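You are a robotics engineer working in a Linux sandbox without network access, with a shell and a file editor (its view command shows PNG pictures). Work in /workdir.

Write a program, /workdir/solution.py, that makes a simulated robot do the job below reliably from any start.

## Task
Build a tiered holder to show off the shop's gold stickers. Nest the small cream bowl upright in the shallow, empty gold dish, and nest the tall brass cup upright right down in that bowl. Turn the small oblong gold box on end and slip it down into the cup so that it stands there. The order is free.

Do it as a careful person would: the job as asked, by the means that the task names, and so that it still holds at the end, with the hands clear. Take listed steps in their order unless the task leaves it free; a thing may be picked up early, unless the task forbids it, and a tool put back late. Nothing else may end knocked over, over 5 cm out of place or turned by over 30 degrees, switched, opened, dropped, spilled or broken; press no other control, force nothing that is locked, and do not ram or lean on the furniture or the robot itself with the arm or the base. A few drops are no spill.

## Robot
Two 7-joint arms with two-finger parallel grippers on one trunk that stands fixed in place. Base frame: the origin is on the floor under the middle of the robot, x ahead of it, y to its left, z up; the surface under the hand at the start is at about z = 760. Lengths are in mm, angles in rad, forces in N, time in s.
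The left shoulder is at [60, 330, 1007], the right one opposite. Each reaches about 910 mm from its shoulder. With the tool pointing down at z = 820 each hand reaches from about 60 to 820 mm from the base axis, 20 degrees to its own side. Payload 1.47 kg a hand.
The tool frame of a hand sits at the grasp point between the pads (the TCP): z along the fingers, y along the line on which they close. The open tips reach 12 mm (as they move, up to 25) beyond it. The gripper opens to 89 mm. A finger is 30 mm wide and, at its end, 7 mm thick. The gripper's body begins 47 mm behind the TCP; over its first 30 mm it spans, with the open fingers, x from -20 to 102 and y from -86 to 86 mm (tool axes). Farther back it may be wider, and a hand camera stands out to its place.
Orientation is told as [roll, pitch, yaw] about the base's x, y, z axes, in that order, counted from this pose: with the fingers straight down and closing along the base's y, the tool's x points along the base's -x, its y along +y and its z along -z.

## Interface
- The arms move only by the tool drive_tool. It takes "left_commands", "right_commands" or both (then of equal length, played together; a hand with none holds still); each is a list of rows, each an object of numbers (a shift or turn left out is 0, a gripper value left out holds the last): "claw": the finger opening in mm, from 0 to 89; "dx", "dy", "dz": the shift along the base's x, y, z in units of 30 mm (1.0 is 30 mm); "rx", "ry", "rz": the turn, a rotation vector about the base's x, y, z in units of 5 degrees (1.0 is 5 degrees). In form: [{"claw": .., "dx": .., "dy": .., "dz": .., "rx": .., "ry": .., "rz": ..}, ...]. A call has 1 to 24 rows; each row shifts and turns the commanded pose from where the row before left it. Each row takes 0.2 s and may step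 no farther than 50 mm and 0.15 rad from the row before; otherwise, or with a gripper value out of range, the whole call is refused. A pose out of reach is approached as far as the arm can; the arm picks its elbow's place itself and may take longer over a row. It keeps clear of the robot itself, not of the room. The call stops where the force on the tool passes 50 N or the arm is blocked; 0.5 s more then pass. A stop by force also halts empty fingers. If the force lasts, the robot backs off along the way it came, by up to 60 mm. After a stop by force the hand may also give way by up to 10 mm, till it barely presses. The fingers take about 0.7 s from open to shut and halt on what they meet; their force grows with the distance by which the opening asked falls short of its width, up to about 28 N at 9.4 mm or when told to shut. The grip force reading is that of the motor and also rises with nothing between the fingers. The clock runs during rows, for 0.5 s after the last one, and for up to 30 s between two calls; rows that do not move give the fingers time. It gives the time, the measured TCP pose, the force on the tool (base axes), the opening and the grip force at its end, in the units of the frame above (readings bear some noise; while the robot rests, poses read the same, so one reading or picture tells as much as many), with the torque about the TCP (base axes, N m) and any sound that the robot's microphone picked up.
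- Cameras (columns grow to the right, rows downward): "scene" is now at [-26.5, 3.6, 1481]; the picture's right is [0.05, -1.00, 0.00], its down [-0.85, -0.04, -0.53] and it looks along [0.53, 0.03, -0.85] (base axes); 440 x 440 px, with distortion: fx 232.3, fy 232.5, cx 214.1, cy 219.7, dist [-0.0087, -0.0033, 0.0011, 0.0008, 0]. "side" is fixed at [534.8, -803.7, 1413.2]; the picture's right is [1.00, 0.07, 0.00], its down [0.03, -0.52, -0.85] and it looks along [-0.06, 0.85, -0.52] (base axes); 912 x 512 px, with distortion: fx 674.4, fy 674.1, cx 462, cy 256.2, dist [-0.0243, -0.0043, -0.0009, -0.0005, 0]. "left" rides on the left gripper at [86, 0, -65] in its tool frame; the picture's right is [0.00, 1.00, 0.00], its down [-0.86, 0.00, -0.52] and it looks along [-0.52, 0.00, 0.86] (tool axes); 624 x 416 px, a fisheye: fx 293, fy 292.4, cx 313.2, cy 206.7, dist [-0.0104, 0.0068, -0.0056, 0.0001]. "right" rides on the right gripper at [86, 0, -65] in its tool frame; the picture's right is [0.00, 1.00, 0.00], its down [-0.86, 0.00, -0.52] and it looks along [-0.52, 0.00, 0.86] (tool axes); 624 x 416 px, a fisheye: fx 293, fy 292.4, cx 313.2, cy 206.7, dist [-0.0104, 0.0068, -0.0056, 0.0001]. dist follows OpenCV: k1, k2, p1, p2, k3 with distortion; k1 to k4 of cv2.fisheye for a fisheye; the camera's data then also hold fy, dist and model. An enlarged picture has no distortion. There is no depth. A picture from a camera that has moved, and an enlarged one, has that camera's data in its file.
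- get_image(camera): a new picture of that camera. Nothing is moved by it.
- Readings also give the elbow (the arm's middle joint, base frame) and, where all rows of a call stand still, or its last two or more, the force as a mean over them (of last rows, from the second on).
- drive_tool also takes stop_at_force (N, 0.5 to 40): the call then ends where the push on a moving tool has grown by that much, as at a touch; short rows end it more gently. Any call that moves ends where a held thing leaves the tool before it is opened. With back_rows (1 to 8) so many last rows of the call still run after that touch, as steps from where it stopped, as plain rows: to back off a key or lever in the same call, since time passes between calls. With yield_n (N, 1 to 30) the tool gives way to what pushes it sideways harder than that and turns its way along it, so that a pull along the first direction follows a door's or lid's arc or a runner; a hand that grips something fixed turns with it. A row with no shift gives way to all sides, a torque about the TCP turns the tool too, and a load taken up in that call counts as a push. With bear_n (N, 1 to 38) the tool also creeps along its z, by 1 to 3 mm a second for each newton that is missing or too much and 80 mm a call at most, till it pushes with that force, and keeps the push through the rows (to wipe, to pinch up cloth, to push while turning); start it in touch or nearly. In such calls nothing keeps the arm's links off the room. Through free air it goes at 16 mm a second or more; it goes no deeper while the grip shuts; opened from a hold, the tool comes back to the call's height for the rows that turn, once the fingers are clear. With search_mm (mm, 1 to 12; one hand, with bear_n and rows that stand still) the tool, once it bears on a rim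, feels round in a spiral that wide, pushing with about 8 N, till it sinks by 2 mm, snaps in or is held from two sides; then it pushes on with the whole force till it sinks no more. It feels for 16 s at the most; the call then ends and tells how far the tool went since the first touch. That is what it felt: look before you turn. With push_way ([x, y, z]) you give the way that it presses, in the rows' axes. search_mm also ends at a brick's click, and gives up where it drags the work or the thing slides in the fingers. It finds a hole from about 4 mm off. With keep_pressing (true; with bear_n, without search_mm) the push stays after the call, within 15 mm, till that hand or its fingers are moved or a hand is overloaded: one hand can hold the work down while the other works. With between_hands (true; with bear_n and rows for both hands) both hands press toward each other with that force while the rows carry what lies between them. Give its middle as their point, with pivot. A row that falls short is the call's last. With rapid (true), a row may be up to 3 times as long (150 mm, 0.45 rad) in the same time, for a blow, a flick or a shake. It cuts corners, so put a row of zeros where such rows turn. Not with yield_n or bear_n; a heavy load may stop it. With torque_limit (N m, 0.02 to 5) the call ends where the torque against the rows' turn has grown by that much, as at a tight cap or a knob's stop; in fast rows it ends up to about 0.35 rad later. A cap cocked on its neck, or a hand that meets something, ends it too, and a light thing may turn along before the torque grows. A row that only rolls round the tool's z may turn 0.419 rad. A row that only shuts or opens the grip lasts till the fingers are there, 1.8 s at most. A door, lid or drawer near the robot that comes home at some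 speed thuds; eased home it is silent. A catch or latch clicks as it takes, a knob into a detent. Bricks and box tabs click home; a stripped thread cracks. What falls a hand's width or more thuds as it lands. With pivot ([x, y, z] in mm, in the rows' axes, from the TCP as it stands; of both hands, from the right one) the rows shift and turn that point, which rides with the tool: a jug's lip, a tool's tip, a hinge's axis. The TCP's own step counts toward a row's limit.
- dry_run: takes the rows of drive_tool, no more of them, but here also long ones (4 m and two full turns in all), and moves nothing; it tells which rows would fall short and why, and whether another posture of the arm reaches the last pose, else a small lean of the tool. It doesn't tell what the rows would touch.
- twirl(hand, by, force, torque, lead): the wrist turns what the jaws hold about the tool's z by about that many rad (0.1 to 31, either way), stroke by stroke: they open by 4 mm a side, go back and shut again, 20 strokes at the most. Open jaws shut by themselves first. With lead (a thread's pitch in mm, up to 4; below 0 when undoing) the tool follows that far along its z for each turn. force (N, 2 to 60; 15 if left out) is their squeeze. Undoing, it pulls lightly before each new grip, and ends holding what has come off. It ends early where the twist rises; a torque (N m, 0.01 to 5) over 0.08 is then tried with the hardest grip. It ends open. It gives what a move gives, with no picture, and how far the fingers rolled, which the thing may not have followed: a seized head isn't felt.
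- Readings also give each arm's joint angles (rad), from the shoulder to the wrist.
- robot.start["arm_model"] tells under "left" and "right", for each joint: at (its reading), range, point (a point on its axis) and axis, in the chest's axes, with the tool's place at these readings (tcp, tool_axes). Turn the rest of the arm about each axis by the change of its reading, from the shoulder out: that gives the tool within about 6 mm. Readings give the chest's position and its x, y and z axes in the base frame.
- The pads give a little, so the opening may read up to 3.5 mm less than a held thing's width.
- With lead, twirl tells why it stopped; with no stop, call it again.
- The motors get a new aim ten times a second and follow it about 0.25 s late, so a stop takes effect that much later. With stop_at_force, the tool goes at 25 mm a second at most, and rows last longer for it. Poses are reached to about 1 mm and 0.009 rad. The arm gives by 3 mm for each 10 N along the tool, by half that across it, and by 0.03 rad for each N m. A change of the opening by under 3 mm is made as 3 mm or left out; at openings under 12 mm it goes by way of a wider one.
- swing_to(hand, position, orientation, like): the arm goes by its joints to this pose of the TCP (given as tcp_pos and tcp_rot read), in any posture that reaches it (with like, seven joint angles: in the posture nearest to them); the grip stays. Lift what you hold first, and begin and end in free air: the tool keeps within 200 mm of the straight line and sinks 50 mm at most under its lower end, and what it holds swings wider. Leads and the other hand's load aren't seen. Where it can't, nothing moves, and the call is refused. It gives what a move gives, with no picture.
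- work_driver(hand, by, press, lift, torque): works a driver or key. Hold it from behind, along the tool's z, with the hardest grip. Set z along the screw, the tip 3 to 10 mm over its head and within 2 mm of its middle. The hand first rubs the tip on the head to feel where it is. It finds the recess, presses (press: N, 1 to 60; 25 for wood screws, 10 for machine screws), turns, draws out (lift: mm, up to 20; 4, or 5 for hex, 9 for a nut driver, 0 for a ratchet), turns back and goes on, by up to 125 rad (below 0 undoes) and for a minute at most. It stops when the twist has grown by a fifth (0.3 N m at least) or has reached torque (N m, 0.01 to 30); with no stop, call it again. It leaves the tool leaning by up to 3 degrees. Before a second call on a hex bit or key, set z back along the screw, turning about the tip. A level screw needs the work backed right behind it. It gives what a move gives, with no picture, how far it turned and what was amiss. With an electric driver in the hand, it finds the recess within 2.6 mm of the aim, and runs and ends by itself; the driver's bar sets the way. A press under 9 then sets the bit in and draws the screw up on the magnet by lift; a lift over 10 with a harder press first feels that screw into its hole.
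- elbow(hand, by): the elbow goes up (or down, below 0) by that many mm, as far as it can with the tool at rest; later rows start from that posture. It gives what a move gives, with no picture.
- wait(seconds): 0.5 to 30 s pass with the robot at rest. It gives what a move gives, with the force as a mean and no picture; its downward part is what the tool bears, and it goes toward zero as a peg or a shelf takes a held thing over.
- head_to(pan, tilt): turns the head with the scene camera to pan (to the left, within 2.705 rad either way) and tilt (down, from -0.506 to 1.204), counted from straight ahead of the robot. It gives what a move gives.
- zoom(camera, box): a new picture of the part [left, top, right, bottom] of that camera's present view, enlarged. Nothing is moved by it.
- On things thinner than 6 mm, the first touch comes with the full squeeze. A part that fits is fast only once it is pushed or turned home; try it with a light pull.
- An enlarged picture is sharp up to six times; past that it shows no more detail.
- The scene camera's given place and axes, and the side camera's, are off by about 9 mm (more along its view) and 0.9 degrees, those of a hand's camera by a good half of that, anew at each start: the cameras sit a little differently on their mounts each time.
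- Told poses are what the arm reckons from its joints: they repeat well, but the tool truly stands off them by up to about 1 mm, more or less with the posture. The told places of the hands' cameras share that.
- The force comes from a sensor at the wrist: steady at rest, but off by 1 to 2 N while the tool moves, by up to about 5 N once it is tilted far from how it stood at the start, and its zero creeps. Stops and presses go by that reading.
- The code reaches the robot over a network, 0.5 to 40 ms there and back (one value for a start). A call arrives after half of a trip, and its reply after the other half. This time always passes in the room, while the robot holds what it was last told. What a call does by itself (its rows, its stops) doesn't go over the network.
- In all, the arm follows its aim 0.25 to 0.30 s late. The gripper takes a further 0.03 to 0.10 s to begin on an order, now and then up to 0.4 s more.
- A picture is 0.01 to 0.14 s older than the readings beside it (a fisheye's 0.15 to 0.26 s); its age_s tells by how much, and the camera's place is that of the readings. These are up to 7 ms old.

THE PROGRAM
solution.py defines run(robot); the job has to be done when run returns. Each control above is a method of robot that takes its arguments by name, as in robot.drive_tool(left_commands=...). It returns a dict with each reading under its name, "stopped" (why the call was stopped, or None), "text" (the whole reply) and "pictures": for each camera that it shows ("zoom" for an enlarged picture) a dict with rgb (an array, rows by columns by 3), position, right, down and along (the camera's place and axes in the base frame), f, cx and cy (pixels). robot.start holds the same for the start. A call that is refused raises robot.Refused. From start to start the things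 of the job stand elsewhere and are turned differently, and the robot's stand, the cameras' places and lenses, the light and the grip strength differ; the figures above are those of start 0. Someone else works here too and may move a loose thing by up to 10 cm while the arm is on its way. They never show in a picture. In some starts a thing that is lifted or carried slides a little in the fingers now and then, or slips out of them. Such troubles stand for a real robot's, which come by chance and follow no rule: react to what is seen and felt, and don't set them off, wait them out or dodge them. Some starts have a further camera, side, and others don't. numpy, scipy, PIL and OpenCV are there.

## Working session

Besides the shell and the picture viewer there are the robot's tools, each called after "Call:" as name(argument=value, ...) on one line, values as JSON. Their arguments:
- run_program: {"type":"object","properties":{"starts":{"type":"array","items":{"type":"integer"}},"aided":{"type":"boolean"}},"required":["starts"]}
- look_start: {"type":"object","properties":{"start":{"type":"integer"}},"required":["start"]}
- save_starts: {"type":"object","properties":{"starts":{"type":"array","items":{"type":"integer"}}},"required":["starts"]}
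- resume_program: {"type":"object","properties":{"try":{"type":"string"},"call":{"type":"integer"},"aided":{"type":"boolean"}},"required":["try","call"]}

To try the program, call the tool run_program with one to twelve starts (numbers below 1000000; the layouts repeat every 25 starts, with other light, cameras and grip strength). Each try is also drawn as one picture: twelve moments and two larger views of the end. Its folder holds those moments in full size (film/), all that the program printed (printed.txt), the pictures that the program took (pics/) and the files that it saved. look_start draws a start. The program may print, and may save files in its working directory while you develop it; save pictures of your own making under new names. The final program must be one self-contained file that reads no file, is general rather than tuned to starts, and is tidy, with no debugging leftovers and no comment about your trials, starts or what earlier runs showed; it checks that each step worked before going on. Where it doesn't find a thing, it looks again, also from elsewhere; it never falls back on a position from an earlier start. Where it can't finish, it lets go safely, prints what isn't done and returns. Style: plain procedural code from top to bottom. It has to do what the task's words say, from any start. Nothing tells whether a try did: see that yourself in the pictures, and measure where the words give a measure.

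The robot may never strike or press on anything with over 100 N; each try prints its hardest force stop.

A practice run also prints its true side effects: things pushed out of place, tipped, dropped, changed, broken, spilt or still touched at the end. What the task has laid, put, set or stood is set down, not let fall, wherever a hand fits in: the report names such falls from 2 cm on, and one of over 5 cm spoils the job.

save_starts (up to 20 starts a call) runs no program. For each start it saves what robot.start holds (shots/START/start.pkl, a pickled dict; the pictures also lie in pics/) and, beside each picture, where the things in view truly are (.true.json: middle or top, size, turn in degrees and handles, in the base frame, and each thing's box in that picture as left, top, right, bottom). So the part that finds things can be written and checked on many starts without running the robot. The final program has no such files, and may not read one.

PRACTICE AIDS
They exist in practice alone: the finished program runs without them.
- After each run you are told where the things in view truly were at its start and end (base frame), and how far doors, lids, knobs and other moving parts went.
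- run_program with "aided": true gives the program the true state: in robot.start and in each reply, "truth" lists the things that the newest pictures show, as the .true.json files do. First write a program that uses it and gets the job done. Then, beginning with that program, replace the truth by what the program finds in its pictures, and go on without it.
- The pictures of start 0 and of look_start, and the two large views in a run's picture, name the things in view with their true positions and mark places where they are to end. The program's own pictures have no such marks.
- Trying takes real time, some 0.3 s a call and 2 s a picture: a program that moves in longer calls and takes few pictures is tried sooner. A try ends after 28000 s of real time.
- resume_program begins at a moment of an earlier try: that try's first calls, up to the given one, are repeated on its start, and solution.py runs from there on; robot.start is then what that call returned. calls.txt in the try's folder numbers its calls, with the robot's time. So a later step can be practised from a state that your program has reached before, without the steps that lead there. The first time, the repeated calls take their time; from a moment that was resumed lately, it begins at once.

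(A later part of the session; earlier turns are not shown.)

View /workdir/v/a.png

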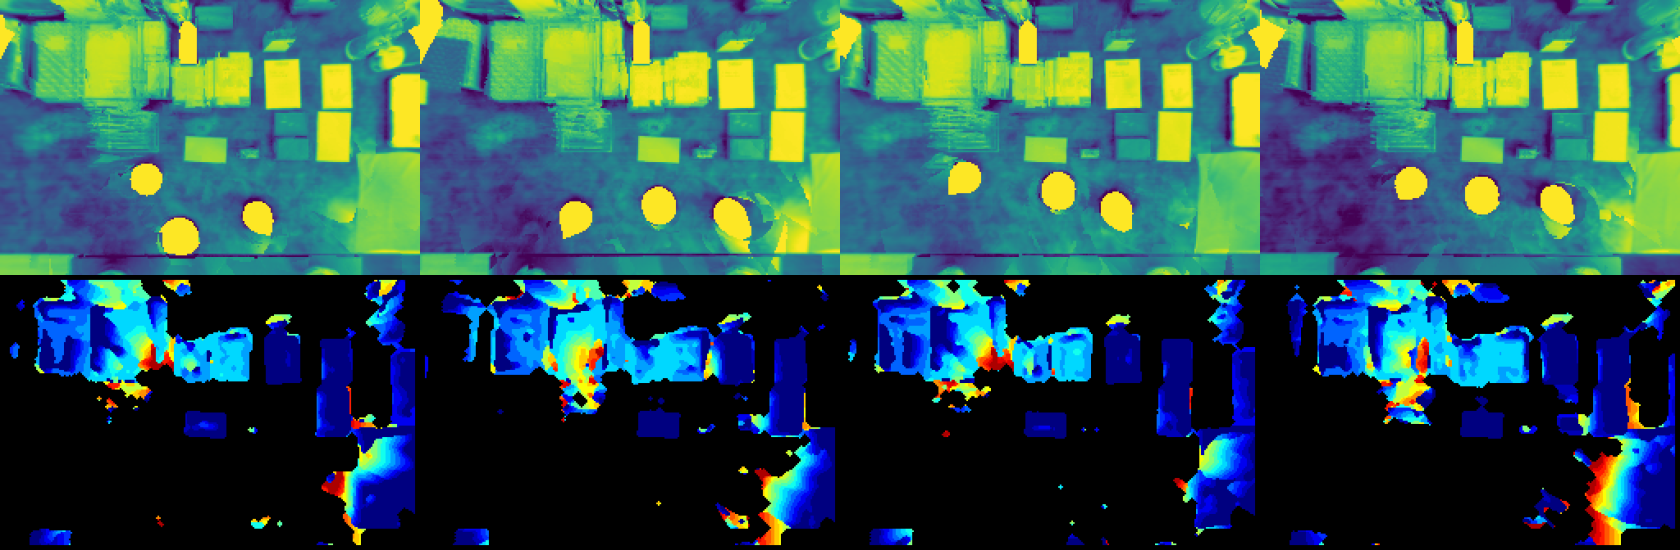

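```bash
cd /workdir && ls && cat vis.py
```

```text
base.py
cal.pkl
cam.py
e1.py
e2.py
e3.py
ev.py
kin.py
mont.py
pics
runs
shots
solution.py
start0
t1.py
t2.py
t3.py
t4.py
t5.py
t6.py
t7.py
t8.py
t9.py
truth.py
v
vis.py
import cv2
import numpy as np
from scipy import ndimage
from scipy.optimize import least_squares
from scipy.spatial.transform import Rotation

# Lengths are in mm. Hand attitudes are [yaw, pitch, roll] in degrees.
TABLE = 760.0
UP = np.array([0.0, 0.0, 1.0])
DOWN = np.diag([-1.0, 1.0, -1.0])
CAMERA = np.array([86.0, 0.0, -65.0])
DESK = (120.0, 960.0, -620.0, 660.0)
MAP_STEP = 5.0

# The round things: radius of the rim's middle, height, radius of the foot.
RADIUS = {"dish": 54.6, "bowl": 55.6, "cup": 42.3}
HEIGHT = {"dish": 17.0, "bowl": 48.0, "cup": 100.0}
FOOT = {"dish": 28.0, "bowl": 36.0, "cup": 43.0}
BOX = np.array([100.4, 38.4, 31.0])


# ---------------------------------------------------------------- geometry

def unit(v):
    v = np.asarray(v, float)
    return v / (np.linalg.norm(v, axis=-1, keepdims=True) + 1e-12)


def turn(vector):
    return Rotation.from_rotvec(vector).as_matrix()


def apart(a, b):
    """Level distance between two points."""
    return float(np.hypot(a[0] - b[0], a[1] - b[1]))


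def angle_between(a, b):
    return float(np.degrees(np.arccos(np.clip(unit(a) @ unit(b), -1, 1))))


def heading(degrees):
    return np.array([np.cos(np.radians(degrees)), np.sin(np.radians(degrees)), 0.0])


def at_height(point, z):
    return np.array([point[0], point[1], z], float)


def circle(radius, z=0.0, count=90):
    a = np.arange(count) * 2 * np.pi / count
    return np.column_stack([radius * np.cos(a), radius * np.sin(a), np.full(count, z)])


def cuboid(low, high):
    return np.array([[x, y, z] for x in (low[0], high[0]) for y in (low[1], high[1]) for z in (low[2], high[2])], float)


def plane(area, z, step):
    """Points of a level grid over area (x0, x1, y0, y1); its rows run along x."""
    x, y = np.meshgrid(np.arange(area[0], area[1], step), np.arange(area[2], area[3], step), indexing="ij")
    return np.stack([x, y, np.full(x.shape, float(z))], -1)


def around(point, reach):
    return point[0] - reach, point[0] + reach, point[1] - reach, point[1] + reach


def make_thing(kind, centre, axes=np.eye(3)):
    """A round thing is told by the middle of its rim and its z axis, the box by its middle and its edges."""
    return {"kind": kind, "centre": np.array(centre, float), "axes": np.array(axes, float), "support": 0.0}


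def outline(thing):
    """Points whose hull holds the thing."""
    kind = thing["kind"]
    if kind == "box":
        points = cuboid(-BOX / 2, BOX / 2)
    else:
        points = np.vstack([circle(RADIUS[kind] + 1, 0, 24), circle(FOOT[kind], -HEIGHT[kind], 24),
                            circle(0.7 * RADIUS[kind] + 0.3 * FOOT[kind] + 1, -0.6 * HEIGHT[kind], 24)])
    return thing["centre"] + points @ thing["axes"].T


def lean(thing):
    """Degrees by which a round thing's axis, or the box's length, is off upright."""
    if thing["kind"] == "box":
        return float(np.degrees(np.arccos(min(1.0, abs(thing["axes"][2, 0])))))
    return angle_between(thing["axes"][:, 2], UP)


def hand_parts(opening):
    """Convex pieces of the fingers, their links and the gripper's body, in tool axes."""
    inner, tip = opening / 2, 24.5 - 12 * max(0.0, (opening - 35) / 54) ** 2
    parts = [cuboid([-17, -53, -90], [17, 53, -51])]
    for side in ([1, 1, 1], [1, -1, 1]):
        parts.append(side * cuboid([-15, inner, tip - 42], [15, inner + 8, tip]))
        parts.append(side * cuboid([-7, inner, tip - 42], [7, inner + 15, tip - 8]))
        parts.append(side * np.vstack([cuboid([-12, inner + 2, tip - 50], [12, inner + 17, tip - 40]),
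                                       cuboid([-12, 0.5 * inner + 6, -55], [12, 0.8 * inner + 53, -42])]))
    return parts


# ---------------------------------------------------------------- cameras

def make_view(picture, error=np.zeros(6)):
    """A picture with its camera; error is how the camera is shifted and turned on its mount."""
    axes = np.column_stack([picture["right"], picture["down"], picture["along"]])
    return {"picture": picture, "position": picture["position"] + axes @ error[:3], "axes": axes @ turn(error[3:])}


def project(view, points):
    """Pixel places of base-frame points in a hand camera's fisheye picture."""
    picture = view["picture"]
    x, y, z = np.moveaxis((points - view["position"]) @ view["axes"], -1, 0)
    k = picture["dist"]
    r = np.hypot(x, y) + 1e-9
    t = np.minimum(np.arctan2(r, z), 1.5)
    t2 = t * t
    scale = t * (1 + t2 * (k[0] + t2 * (k[1] + t2 * (k[2] + t2 * k[3])))) / r
    return np.stack([picture["cx"] + picture["f"] * x * scale, picture["cy"] + picture["fy"] * y * scale], -1)


def sample(image, pixels):
    pixels = pixels.astype(np.float32)
    return cv2.remap(image, pixels[..., 0], pixels[..., 1], cv2.INTER_LINEAR)


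def without(view, points, margin=3):
    """The view with the hull of these points masked out."""
    hull = cv2.convexHull(np.round(project(view, points)).astype(np.int32))
    mask = view["mask"].copy()
    cv2.fillConvexPoly(mask, hull, 0)
    cv2.polylines(mask, [hull], True, 0, 2 * margin)
    return {**view, "mask": mask}


def hand_view(picture, error, position, axes, opening, margin=4):
    """A hand camera's view in log colours, with the dark corners and the hand itself masked out."""
    view = make_view(picture, error)
    rgb = picture["rgb"].astype(np.float32)
    view["log"] = np.log(cv2.GaussianBlur(rgb, (0, 0), 0.7) + 10)
    v, u = np.mgrid[:rgb.shape[0], :rgb.shape[1]]
    mask = (np.hypot(u - picture["cx"], v - picture["cy"]) < 1.02 * picture["f"]).astype(np.uint8)
    view["mask"] = cv2.erode(mask, np.ones((5, 5)), borderValue=0)
    for part in hand_parts(opening):
        view = without(view, position + part @ axes.T, margin)
    slopes = np.hypot(*np.gradient(view["log"], axis=(0, 1)))
    view["grain"] = float(np.percentile(np.linalg.norm(slopes, axis=-1)[view["mask"] > 0], 30))
    return view


def calibrate(views):
    """How a hand camera really sits on its mount, from features that several of its views share."""
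    sift = cv2.SIFT_create(2500, contrastThreshold=0.02)
    grid = plane((350, 1000, -600, 600), TABLE + 25, 1.0)
    found = []
    for view in views:
        pixels = project(view, grid)
        grey = sample(cv2.cvtColor(view["picture"]["rgb"], cv2.COLOR_RGB2GRAY), pixels)
        keys, descriptors = sift.detectAndCompute(grey, cv2.erode(sample(view["mask"], pixels), np.ones((9, 9))))
        found.append(([grid[0, 0] + [k.pt[1], k.pt[0], 0] for k in keys], descriptors))
    index, rays = [], []
    for i, (places_i, descriptors_i) in enumerate(found):
        for j, (places_j, descriptors_j) in enumerate(found[:i]):
            if min(len(places_i), len(places_j)) < 2 or np.linalg.norm(views[i]["position"] - views[j]["position"]) < 40:
                continue
            for best, second in cv2.BFMatcher().knnMatch(descriptors_i, descriptors_j, k=2):
                a, b = places_i[best.queryIdx], places_j[best.trainIdx]
                if best.distance < 0.72 * second.distance and apart(a, b) < 120:
                    index.append((i, j))
                    rays.append([(p - views[n]["position"]) @ views[n]["axes"] for p, n in ((a, i), (b, j))])
    if len(index) < 40:
        return np.zeros(6), 0
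    index, rays = np.array(index), unit(rays)
    spread = np.array([4, 4, 4, 0.008, 0.008, 0.008])

    def misses(x):
        moved = [make_view(view["picture"], x * spread) for view in views]
        origins = np.array([view["position"] for view in moved])[index]
        ways = np.einsum("npij,npj->npi", np.array([view["axes"] for view in moved])[index], rays)
        sides = np.cross(unit(origins[:, 1] - origins[:, 0])[:, None], ways)
        gaps = np.sum(sides[:, 0] * ways[:, 1], -1) / np.sqrt(np.sum(sides**2, (1, 2)) / 2)
        return np.r_[300 * gaps, 1.5 * x]

    x = np.zeros(6)
    for scale in (4.0, 1.5, 0.7):
        x = least_squares(misses, x, loss="cauchy", f_scale=scale).x
    return x * spread, int(np.sum(np.abs(misses(x)[:-6]) < 1))


# ---------------------------------------------------------------- finding things

def edge_field(view, grid):
    """Edges as seen on a plane, as complex numbers of twice their normal's angle, and where the view shows it."""
    pixels = project(view, grid)
    seen = cv2.erode(sample(view["mask"], pixels), np.ones((3, 3))).astype(np.float32)
    per_cell = np.sqrt(np.sum(np.gradient(pixels, axis=0) ** 2 + np.gradient(pixels, axis=1) ** 2, -1) / 2)
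    gx, gy = np.gradient(sample(view["log"], pixels), axis=(0, 1))
    field = np.sum((gx + 1j * gy) ** 2, -1) / (np.sum(gx**2 + gy**2, -1) + (3 * view["grain"] * per_cell) ** 2 + 1e-9)
    return field * seen, seen


def correlate(field, kernel):
    return (cv2.filter2D(field.real.astype(np.float32), -1, kernel.real.astype(np.float32), borderType=cv2.BORDER_CONSTANT)
            + cv2.filter2D(field.imag.astype(np.float32), -1, kernel.imag.astype(np.float32), borderType=cv2.BORDER_CONSTANT))


def peaks(score, count, gap):
    score = score.copy()
    for _ in range(count):
        i, j = np.unravel_index(np.argmax(score), score.shape)
        yield i, j, float(score[i, j])
        score[max(0, i - gap):i + gap + 1, max(0, j - gap):j + gap + 1] = -1


def search_rims(views, kind, area, heights, count=4, step=2.0):
    """Likely places of a level rim of this kind, best first."""
    radius = RADIUS[kind]
    half = int(radius / step) + 4
    offsets = step * (np.arange(-half, half + 1)[:, None] + 1j * np.arange(-half, half + 1))
    band = np.exp(-0.5 * ((np.abs(offsets) - radius) / 1.8) ** 2)
    band /= band.sum()
    scores = []
    for z in heights:
        grid = plane(area, z, step)
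        field, seen = map(sum, zip(*[edge_field(view, grid) for view in views]))
        weight = np.maximum(seen, 1)
        shown = correlate(seen / weight + 0j, band + 0j)
        scores.append(correlate(field / weight, band * np.exp(2j * np.angle(offsets))) / np.maximum(shown, 0.6))
    best = np.argmax(scores, 0)
    return [dict(make_thing(kind, at_height(grid[i, j], heights[best[i, j]])), score=score)
            for i, j, score in peaks(np.max(scores, 0), count, 8)]


def search_boxes(views, area, poses, count=5, step=2.0):
    """Likely poses of the box, best first; poses lists (its upright edge, the height of its top face)."""
    half = int(56 / step)
    offsets = step * (np.arange(-half, half + 1)[:, None] + 1j * np.arange(-half, half + 1))
    found = []
    for upright, z in poses:
        grid = plane(area, z, step)
        field, seen = map(sum, zip(*[edge_field(view, grid) for view in views]))
        field /= np.maximum(seen, 1)
        first, second = [n for n in range(3) if n != upright]
        length, width = BOX[first] / 2, BOX[second] / 2
        yaws = np.arange(0, 180, 4 if upright else 6)
        scores = []
        for yaw in np.radians(yaws):
            local = offsets * np.exp(-1j * yaw)
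            sides = []
            for along, across, reach, offset, normal in ((local.real, local.imag, length, width, -1),
                                                         (local.imag, local.real, width, length, 1)):
                for sign in (1, -1):
                    band = np.exp(-0.5 * ((across - sign * offset) / 1.6) ** 2) * (np.abs(along) < reach - 2)
                    sides.append(correlate(field, band / band.sum() * normal * np.exp(2j * yaw)))
            scores.append(0.5 * np.mean(sides, 0) + 0.5 * np.min(sides, 0))
        best = np.argmax(scores, 0)
        for i, j, score in peaks(np.max(scores, 0), count, 5):
            axes = np.zeros((3, 3))
            axes[:, first], axes[:, upright] = heading(yaws[best[i, j]]), UP
            axes[:, second] = np.cross(axes[:, (second + 1) % 3], axes[:, (second + 2) % 3])
            found.append(dict(make_thing("box", grid[i, j] - UP * BOX[upright] / 2, axes), score=score))
    return sorted(found, key=lambda thing: -thing["score"])[:count]


def model_edges(thing, view):
    """Points and tangents, in the thing's own axes, of the edges that this view should show."""
    kind = thing["kind"]
    eye = (view["position"] - thing["centre"]) @ thing["axes"]
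    if kind != "box":
        points = circle(RADIUS[kind])
        if kind == "cup" and np.hypot(eye[0], eye[1]) > 1.4 * FOOT[kind]:
            foot = circle(FOOT[kind], -HEIGHT[kind])
            facing = [ring[:, :2] @ eye[:2] > FOOT[kind] ** 2 for ring in (points, foot)]
            points = np.vstack([points[facing[0] | (eye[2] > 0)], foot[facing[1] | (eye[2] < -HEIGHT[kind])]])
            bearing, spread = np.arctan2(eye[1], eye[0]), np.arccos(FOOT[kind] / np.hypot(eye[0], eye[1]))
            sides = [FOOT[kind] * heading(np.degrees(bearing + sign * spread)) - UP * depth
                     for sign in (1, -1) for depth in np.arange(6, HEIGHT[kind] - 4, 4.0)]
            return np.vstack([points, sides]), np.vstack([unit(np.cross(UP, points)), [UP] * len(sides)])
        return points, unit(np.cross(UP, points))
    points, tangents = [], []
    for n in range(3):
        a, b = (n + 1) % 3, (n + 2) % 3
        for sign_a, sign_b in ((1, 1), (1, -1), (-1, 1), (-1, -1)):
            if max(sign_a * eye[a] - BOX[a] / 2, sign_b * eye[b] - BOX[b] / 2) > 0.1 * np.linalg.norm(eye):
                for along in np.arange(3 - BOX[n] / 2, BOX[n] / 2 - 2, 3.0):
                    point = np.zeros(3)
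                    point[[n, a, b]] = along, sign_a * BOX[a] / 2, sign_b * BOX[b] / 2
                    points.append(point)
                    tangents.append(np.eye(3)[n])
    return np.array(points), np.array(tangents)


def edge_profiles(view, points, tangents, offsets):
    """Strength of edges that run along the model's edge, at pixel offsets to its side."""
    pixels = project(view, points)
    ways = project(view, points + tangents) - pixels
    normals = unit(ways) @ [[0, 1], [-1, 0]]
    line = pixels[:, None] + offsets[:, None] * normals[:, None]
    across = sum(sample(view["log"], line + normals[:, None] * 0.7 + s * unit(ways)[:, None])
                 - sample(view["log"], line - normals[:, None] * 0.7 + s * unit(ways)[:, None]) for s in (-1.3, 0, 1.3)) / 4.2
    along = (sample(view["log"], line + unit(ways)[:, None]) - sample(view["log"], line - unit(ways)[:, None])) / 2
    across, along = np.linalg.norm(across, axis=-1), np.linalg.norm(along, axis=-1)
    strength = np.maximum(across - 1.5 * along - view["grain"], 0) * sample(view["mask"], line)
    seen = sample(view["mask"], pixels[:, None])[:, 0] > 0
    return pixels, normals, strength * seen[:, None], seen


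def fit(thing, views, play=(10, 10, 10, 10, 10, 10), frame=np.eye(3), reach=5.0):
    """Draw the thing's edges onto those in the views. play: how far (mm, degrees) it may shift and turn in frame."""
    spread = np.r_[play[:3], np.radians(play[3:])].astype(float)
    offsets = np.arange(-3 * reach - 2, 3 * reach + 2.1, 0.5)

    def posed(x):
        step = x * spread
        return make_thing(thing["kind"], thing["centre"] + frame @ step[:3], turn(frame @ step[3:]) @ thing["axes"])

    x = np.zeros(6)
    for window in np.r_[np.geomspace(reach, 1.3, 10), [1.3] * 4]:
        now, nudged = posed(x), [posed(x + 1e-3 * e) for e in np.eye(6)]
        normal, right, backed, shown, total = np.eye(6), -x, 0.0, 0, 0
        for view in views:
            points, tangents = model_edges(now, view)
            pixels, normals, strength, seen = edge_profiles(
                view, now["centre"] + points @ now["axes"].T, tangents @ now["axes"].T, offsets)
            slopes = np.column_stack([np.sum((project(view, n["centre"] + points @ n["axes"].T) - pixels) * normals, 1)
                                      for n in nudged]) / 1e-3
            width = window if thing["kind"] == "box" else max(window, 1.3 * view["picture"]["f"]
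                                                              / np.linalg.norm(now["centre"] - view["position"]))
            near = np.exp(-0.5 * (offsets / width) ** 2)
            pull = strength / (strength + 0.15) * near
            weight = pull.sum(1) / (pull.sum(1) + 0.06 * near.sum())
            shift = pull @ offsets / (pull.sum(1) + 1e-9)
            normal += 0.3 * (slopes.T * weight) @ slopes
            right += 0.3 * (slopes.T * weight) @ (1.5 * shift)
            close = np.abs(offsets) <= 1.3 * width
            backed += np.sum(strength[:, close].max(1) > 2.5 * view["grain"])
            shown, total = shown + seen.sum(), total + len(seen)
        x = x + np.linalg.solve(normal, right)
    return dict(posed(x), support=backed / max(shown, 0.25 * total), shown=shown / total)


def colour_of(thing, view):
    """Brightness, warmth (red over blue) and yellowness (green over red) of the thing's top, against the picture's middle."""
    if thing["kind"] == "box":
        upright = np.argmax(np.abs(thing["axes"][2]))
        points = np.stack(np.meshgrid(*[[np.sign(thing["axes"][2, n]) * BOX[n] / 2] if n == upright
                                        else np.linspace(-0.38, 0.38, 9) * BOX[n] for n in range(3)]), -1).reshape(-1, 3)
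    else:
        points = np.vstack([circle(share * RADIUS[thing["kind"]], 0, 30) for share in (0.35, 0.6, 0.75, 0.87)])
    pixels = project(view, thing["centre"] + points @ thing["axes"].T)[:, None]
    seen = sample(view["mask"], pixels)[:, 0] > 0
    if seen.sum() < 0.3 * len(seen):
        return None
    red, green, blue = sample(view["log"], pixels)[seen, 0].T
    return np.median([(red + green) / 2, red - blue, green - red], 1)


def map_desk(views):
    """Height above the table of whatever stands on it, in cells of MAP_STEP over DESK."""
    def seen_on(z):
        pixels = [project(view, plane(DESK, z, MAP_STEP)) for view in views]
        return (np.array([sample(image, p) for image, p in zip(images, pixels)]),
                np.array([sample(view["mask"], p) for view, p in zip(views, pixels)], np.float32))

    images = [cv2.GaussianBlur(view["log"], (0, 0), 0.8) for view in views]
    colours, shown = seen_on(TABLE)
    colours = np.ma.masked_where(np.repeat(shown[..., None] == 0, 3, -1), colours)
    exposures = np.ma.median((colours - np.ma.median(colours, 0)).reshape(len(views), -1, 3), 1).filled(0)
    images = [image - exposure.astype(np.float32) for image, exposure in zip(images, exposures)]
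    ordered = np.sort((colours - exposures[:, None, None]).mean(-1).filled(np.inf), 0)
    count = shown.sum(0).astype(int)
    shade = np.take_along_axis(ordered, (count // 3)[None], 0)[0]
    covered = (shade > np.percentile(shade[count > 0], 25) + 0.7) & (count > 1)
    covered = ndimage.binary_closing(ndimage.binary_opening(covered), iterations=3)
    levels = np.arange(0, 140, 8.0)
    costs = []
    for level in levels:
        colours, shown = seen_on(TABLE + level)
        weights = shown
        for _ in range(3):
            mean = (colours * weights[..., None]).sum(0) / (weights.sum(0)[..., None] + 1e-6)
            gaps = np.abs(colours - mean).mean(-1)
            weights = shown / (gaps + 0.05)
        cost = ((np.minimum(gaps, 0.35) * shown).sum(0) + 0.5) / (shown.sum(0) + 1.5)
        costs.append(cv2.GaussianBlur(cost, (0, 0), 1.5) + 0.0001 * level)
    return ndimage.median_filter(levels[np.argmin(costs, 0)], 3) * covered, covered, shade
```

```bash
cd /workdir && cat e3.py && cat kin.py && cat ev.py mont.py truth.py
```

```text
import numpy as np, pickle
from scipy.spatial.transform import Rotation as Rot
DOWN=np.diag([-1.,1,-1]); SIDE={'left':1,'right':-1}
S={'T':{},'n':0}
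def ori(a):
    return Rot.from_euler('ZYX',a,degrees=True).as_matrix()@DOWN
def pose(h):
    r=S['r']; return np.array(r[h+'_tcp_pos']), Rot.from_euler('xyz',r[h+'_tcp_rot']).as_matrix()@DOWN
def angles(h):
    a=np.degrees(S['r'][h+'_tcp_rot'])[::-1]; a[0]+=360*round((S[h]-a[0])/360); return a
def upd(r):
    if 'left_tcp_pos' in r: S['r']=r
    return r
def move(robot,h,p,a=None,claw=None,step=35,turn=7,**kw):
    p0,R0=pose(h); a0=angles(h); a=a0 if a is None else np.array(a,float); p=np.array(p,float)
    n=int(max(1,np.ceil(np.linalg.norm(p-p0)/step),np.ceil(np.linalg.norm(a-a0)/turn)))
    rows=[]
    for i in range(n):
        w=Rot.from_matrix(ori(a0+(a-a0)*(i+1)/n)@ori(a0+(a-a0)*i/n).T).as_rotvec()
        row=dict(zip(['dx','dy','dz','rx','ry','rz'],map(float,np.r_[(p-p0)/n/30,w/np.radians(5)])))
        if claw is not None: row['claw']=float(claw)
        rows.append(row)
    S[h]=a[0]
    for i in range(0,n,24):
        r=upd(robot.drive_tool(**{h+'_commands':rows[i:i+24]},**kw))
        if r['stopped']: print('stopped',r['t'],r['stopped'][:70]); break
    if np.linalg.norm(pose(h)[0]-p)>3 and not r['stopped']: print('SHORT',p,pose(h)[0],r['text'][:200])
    return r
def grip(robot,h,w,n=1):
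    return upd(robot.drive_tool(**{h+'_commands':[{'claw':float(w)}]+[{}]*(n-1)}))
def show(h,tag=''):
    np.set_printoptions(suppress=True); r=S['r']; print(tag,r['t'],r[h+'_tcp_pos'],angles(h).round(1),'F',r[h+'_wrist_force'],'M',r[h+'_moment'],'w',r[h+'_grip_width'],r[h+'_grasp_force'],'q',np.round(r[h+'_joint angles'],2))
def snap(robot,cam,name,box=None):
    upd(robot.wait(seconds=0.5))
    r=robot.get_image(camera=cam) if box is None else robot.zoom(camera=cam,box=list(map(int,box)))
    pic=list(r['pictures'].values())[0]
    for t in r.get('truth',[]):
        if 'centre' in t: S['T'][t['name']]=t
    pickle.dump({'pic':pic,'T':S['T'],'r':{k:v for k,v in S['r'].items() if k!='pictures'}},open(name+'.pkl','wb'))
def tr(n): return np.array(S['T'][n]['centre'])
def tell(n): t=S['T'][n]; print('   TRUE',n,t['centre'],t['yaw'],t['tilt'],t['foot_top_z'])
def over(robot,h,xy,z,name,yaw=180,pitch=25):
    a=[SIDE[h]*yaw,pitch,0]
    move(robot,h,np.r_[xy[:2],z]-ori(a)@[86,0,-65],a); snap(robot,h,name)
def swing(robot,h,p,a):
    s=SIDE[h]; az=np.arctan2(330-s*p[1],p[0]-60)
    like=[az,0,0,2,0,1.2,az-np.pi+np.radians(s*a[0])]
    upd(robot.swing_to(hand=h,position=list(map(float,p)),orientation=np.radians(a[::-1]).tolist(),like=list(map(float,like)))); S[h]=a[0]
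def park(robot,h): swing(robot,h,[330,SIDE[h]*470,1050],[SIDE[h]*180,0,0])
def run(robot):
    S['r']=robot.start; S['left']=S['right']=0
    for t in robot.start['truth']:
        if 'centre' in t: S['T'][t['name']]=t
    pickle.dump(robot.start,open('start.pkl','wb'))
    park(robot,'left')
    for h in ['right','left']:
        s=SIDE[h]
        for i,(p,a) in enumerate([([520,150,1000],[20,0,0]),([560,120,1000],[100,0,0]),([560,220,1000],[250,0,0]),([520,100,1020],[180,30,0]),([670,60,960],[180,40,0])]):
            swing(robot,h,[p[0],s*p[1],p[2]],[s*a[0],a[1],0]); snap(robot,h,f'cal_{h}{i}')
        swing(robot,h,[320,s*120,1060],[s*180,20,0]); snap(robot,h,f'wide_{h}')
        park(robot,h)
    upd(robot.head_to(pan=0,tilt=1.0)); snap(robot,'scene','scene0'); snap(robot,'scene','scene0z',[110,140,330,300])
    # bowl
    h='right'
    over(robot,h,tr('coin dish'),1000,'dish_over'); over(robot,h,tr('small bowl'),1020,'bowl_over')
    a=[-270,0,12]
    for k in range(2):
        c=tr('small bowl'); out=np.array([1.,0,0])
        g=np.r_[c[:2],815]+out*54.5
        move(robot,h,g-ori(a)[:,2]*45,a,claw=30); snap(robot,h,f'bowl_pre{k}')
    print('bowl tool z',ori(a)[:,2])
    move(robot,h,g,stop_at_force=5); show(h,'down'); grip(robot,h,0); show(h,'shut')
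    move(robot,h,g+[0,0,30],step=15); snap(robot,h,'bowl_held'); show(h,'lift'); tell('small bowl')
    off=pose(h)[0]-tr('small bowl')
    move(robot,h,np.r_[tr('coin dish')[:2]+off[:2],855],step=25); snap(robot,h,'bowl_above'); tell('small bowl'); tell('coin dish')
    move(robot,h,pose(h)[0]+np.r_[(tr('coin dish')-tr('small bowl'))[:2],-20]); 
    move(robot,h,pose(h)[0]-[0,0,30],stop_at_force=2,step=3); show(h,'set'); snap(robot,h,'bowl_set'); tell('small bowl'); tell('coin dish')
    grip(robot,h,25); move(robot,h,pose(h)[0]-ori(a)[:,2]*50,step=15)
    over(robot,h,tr('coin dish'),1020,'bowl_done'); tell('small bowl'); tell('coin dish')
    park(robot,h)
    # cup
    h='left'
    over(robot,h,tr('coin dish'),1020,'stack_over'); over(robot,h,tr('brass cup'),1060,'cup_over')
    a=[270,0,0]
    for k in range(2):
        c=tr('brass cup'); g=np.r_[c[:2],858]+out*42
        move(robot,h,g+[0,0,50],a,claw=30); snap(robot,h,f'cup_pre{k}')
    move(robot,h,g,stop_at_force=5); show(h,'down'); grip(robot,h,0); show(h,'shut')
    move(robot,h,g+[0,0,70],step=15); snap(robot,h,'cup_held'); show(h,'lift'); tell('brass cup')
    off=pose(h)[0]-tr('brass cup')
    move(robot,h,np.r_[tr('small bowl')[:2]+off[:2],928],step=25); snap(robot,h,'cup_above'); tell('small bowl'); tell('brass cup')
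    move(robot,h,pose(h)[0]+np.r_[(tr('small bowl')-tr('brass cup'))[:2],-40]); 
    move(robot,h,pose(h)[0]-[0,0,35],stop_at_force=2,step=3); show(h,'set'); snap(robot,h,'cup_set'); tell('brass cup'); tell('small bowl')
    grip(robot,h,25); move(robot,h,pose(h)[0]+[0,0,60],step=15)
    over(robot,h,tr('coin dish'),1080,'cup_done'); tell('brass cup'); tell('small bowl'); tell('coin dish')
    park(robot,h)
    # box
    b=tr('gold sticker box'); h='right' if b[1]<58 else 'left'; s=SIDE[h]
    yb=S['T']['gold sticker box']['yaw']+90; d=np.array([np.cos(np.radians(yb)),np.sin(np.radians(yb)),0])
    a=[s*180+yb,38,0]; g=np.r_[b[:2],792]-15*d
    swing(robot,h,[560,s*100,1000],a); grip(robot,h,60); move(robot,h,g+[-70,0,140]); snap(robot,h,'box_over')
    move(robot,h,g+[-25,0,60]); snap(robot,h,'box_pre'); snap(robot,'side','box_side'); show(h,'pre')
    move(robot,h,g,stop_at_force=5); show(h,'down'); grip(robot,h,0); show(h,'shut'); snap(robot,'side','box_side2');snap(robot,h,'box_shut')
    move(robot,h,g+[0,0,25],step=15); move(robot,h,g+[-25,0,70],step=15); snap(robot,h,'box_held'); show(h,'lift'); tell('gold sticker box')
    move(robot,h,[640,b[1]-30,890]); move(robot,h,[420,b[1]-30,960]);
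    spot=np.array([340,tr('coin dish')[1]+s*220])
    move(robot,h,np.r_[spot,930]); move(robot,h,np.r_[spot,860],[s*270,-52,0]); snap(robot,h,'box_turned'); show(h,'turned'); tell('gold sticker box')
    move(robot,h,np.r_[spot,815],stop_at_force=2,step=3); show(h,'set'); snap(robot,'side','box_side3'); tell('gold sticker box')
    grip(robot,h,60); move(robot,h,pose(h)[0]-pose(h)[1][:,2]*60,step=15); snap(robot,h,'box_stood'); tell('gold sticker box')
    move(robot,h,pose(h)[0]+[0,0,110]); over(robot,h,tr('gold sticker box'),1050,'box_end')
    b=tr('gold sticker box'); a=[s*180,0,0]; g=np.r_[b[:2],858]
    move(robot,h,g+[0,0,50],a,claw=55); snap(robot,h,'box_pre2')
    move(robot,h,g,stop_at_force=5); show(h,'down'); grip(robot,h,0); show(h,'shut')
    move(robot,h,g+[0,0,135],step=20); snap(robot,h,'box_held2'); show(h,'lift'); tell('gold sticker box')
    move(robot,h,np.r_[tr('brass cup')[:2],993]); snap(robot,h,'box_above'); move(robot,h,np.r_[tr('brass cup')[:2],895],step=15)
    move(robot,h,pose(h)[0]-[0,0,35],stop_at_force=2,step=3); show(h,'set')
    grip(robot,h,40); move(robot,h,pose(h)[0]+[0,0,60],step=15)
    over(robot,h,tr('coin dish'),1080,'all_done')
    for n in ['gold sticker box','brass cup','small bowl','coin dish']: tell(n)
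    park(robot,h); snap(robot,'scene','scene_end',[110,140,330,300])
    print('\n'*1500)
import numpy as np
from scipy.spatial.transform import Rotation as Rot
from scipy.optimize import least_squares
DOWN=np.diag([-1.,1,-1])
def rv(v): return Rot.from_rotvec(v).as_matrix()
def fk(m,q):
    R=np.eye(3); t=np.zeros(3); pts=[]
    for p,a,q0,qi in zip(m['point'],m['axis'],m['at'],q):
        p=np.array(p);a=np.array(a)/np.linalg.norm(a)
        pts.append(R@p+t+[0,0,1007])
        Ri=rv(a*(qi-q0)); t=t+R@(p-Ri@p); R=R@Ri
    return R@np.array(m['tcp'])+t+[0,0,1007], R@np.array(m['tool_axes']).T, pts
def ik(m,p,R,q0,w=2.0):
    lo,hi=np.array(m['range']).T
    def f(q):
        a,B,_=fk(m,q)
        return np.r_[a-p,200*Rot.from_matrix(B@R.T).as_rotvec(),w*(q-q0)]
    r=least_squares(f,np.clip(q0,lo+.06,hi-.06),bounds=(lo+.05,hi-.05))
    return r.x,np.linalg.norm(r.fun[:6])
def ori(yaw,pitch=0,roll=0):
    return rv([0,0,np.radians(yaw)])@rv([0,np.radians(pitch),0])@rv([np.radians(roll),0,0])@DOWN
from vis import *; from mont import *; import pickle,time,glob
np.set_printoptions(precision=1,suppress=True,linewidth=170)
cal=pickle.load(open('cal.pkl','rb'))
RUNS=['005_start1']+['006_start%d'%s for s in (2,4,5,13,16,20)]
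NAME={'dish':'coin dish','bowl':'small bowl','cup':'brass cup','box':'gold sticker box'}
def tool(r,h): return np.array(r[h+'_tcp_pos']),Rotation.from_euler('xyz',r[h+'_tcp_rot']).as_matrix()@DOWN
def V(run,n):
    d=L(run,n); r=d['r']; h=min(['left','right'],key=lambda h:np.linalg.norm(d['pic']['position']-r[h+'_tcp_pos']))
    v=hand_view(d['pic'],cal[run,h],*tool(r,h),r[h+'_grip_width']); v['T']=d['T']; v['tool']=tool(r,h); return v
def true(v,k):
    t=v['T'][NAME[k]]; c=np.array(t['centre'])
    return c if k=='box' else at_height(c,t['foot_top_z'][1])
def draw(v,things,gamma=0.75):
    im=(255*(v['picture']['rgb'][:,:,::-1]/255)**gamma).astype('uint8').copy()
    im[v['mask']==0]//=2; im[v['mask']==0,0]+=70
    for t in things:
        p,_=model_edges(t,v)
        for q in project(v,t['centre']+p@t['axes'].T)[::2]: cv2.circle(im,tuple(np.round(q*4).astype(int)),4,(0,255,0),-1,shift=2)
    return im
import sys,cv2,numpy as np,pickle
def L(run,n): return pickle.load(open(f'runs/{run}/{n}.pkl','rb'))
def mont(ims,cols,w,out='v/a.png'):
    h=int(w*ims[0].shape[0]/ims[0].shape[1])
    ims=[cv2.resize(i,(w,h),interpolation=cv2.INTER_AREA) for i in ims]
    while len(ims)%cols: ims.append(np.zeros_like(ims[0]))
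    cv2.imwrite(out,np.vstack([np.hstack(ims[i:i+cols]) for i in range(0,len(ims),cols)]))
if __name__=='__main__':
    mont([L(r,n)['pic']['rgb'][:,:,::-1] for r in sys.argv[1].split(',') for n in sys.argv[2].split(',')],int(sys.argv[3]),int(sys.argv[4]))
import json,glob,pickle
def truth(s):
    T={}
    for f in glob.glob(f'shots/{s}/pics/*.true.json'):
        for t in json.load(open(f))['things']:
            k=t['name']+('_top' if 'top' in t else '')
            if t['name']=='sticker pack': k+=str(t['centre'])
            T[k]=t
    return T
def start(s): return pickle.load(open(f'shots/{s}/start.pkl','rb'))
```

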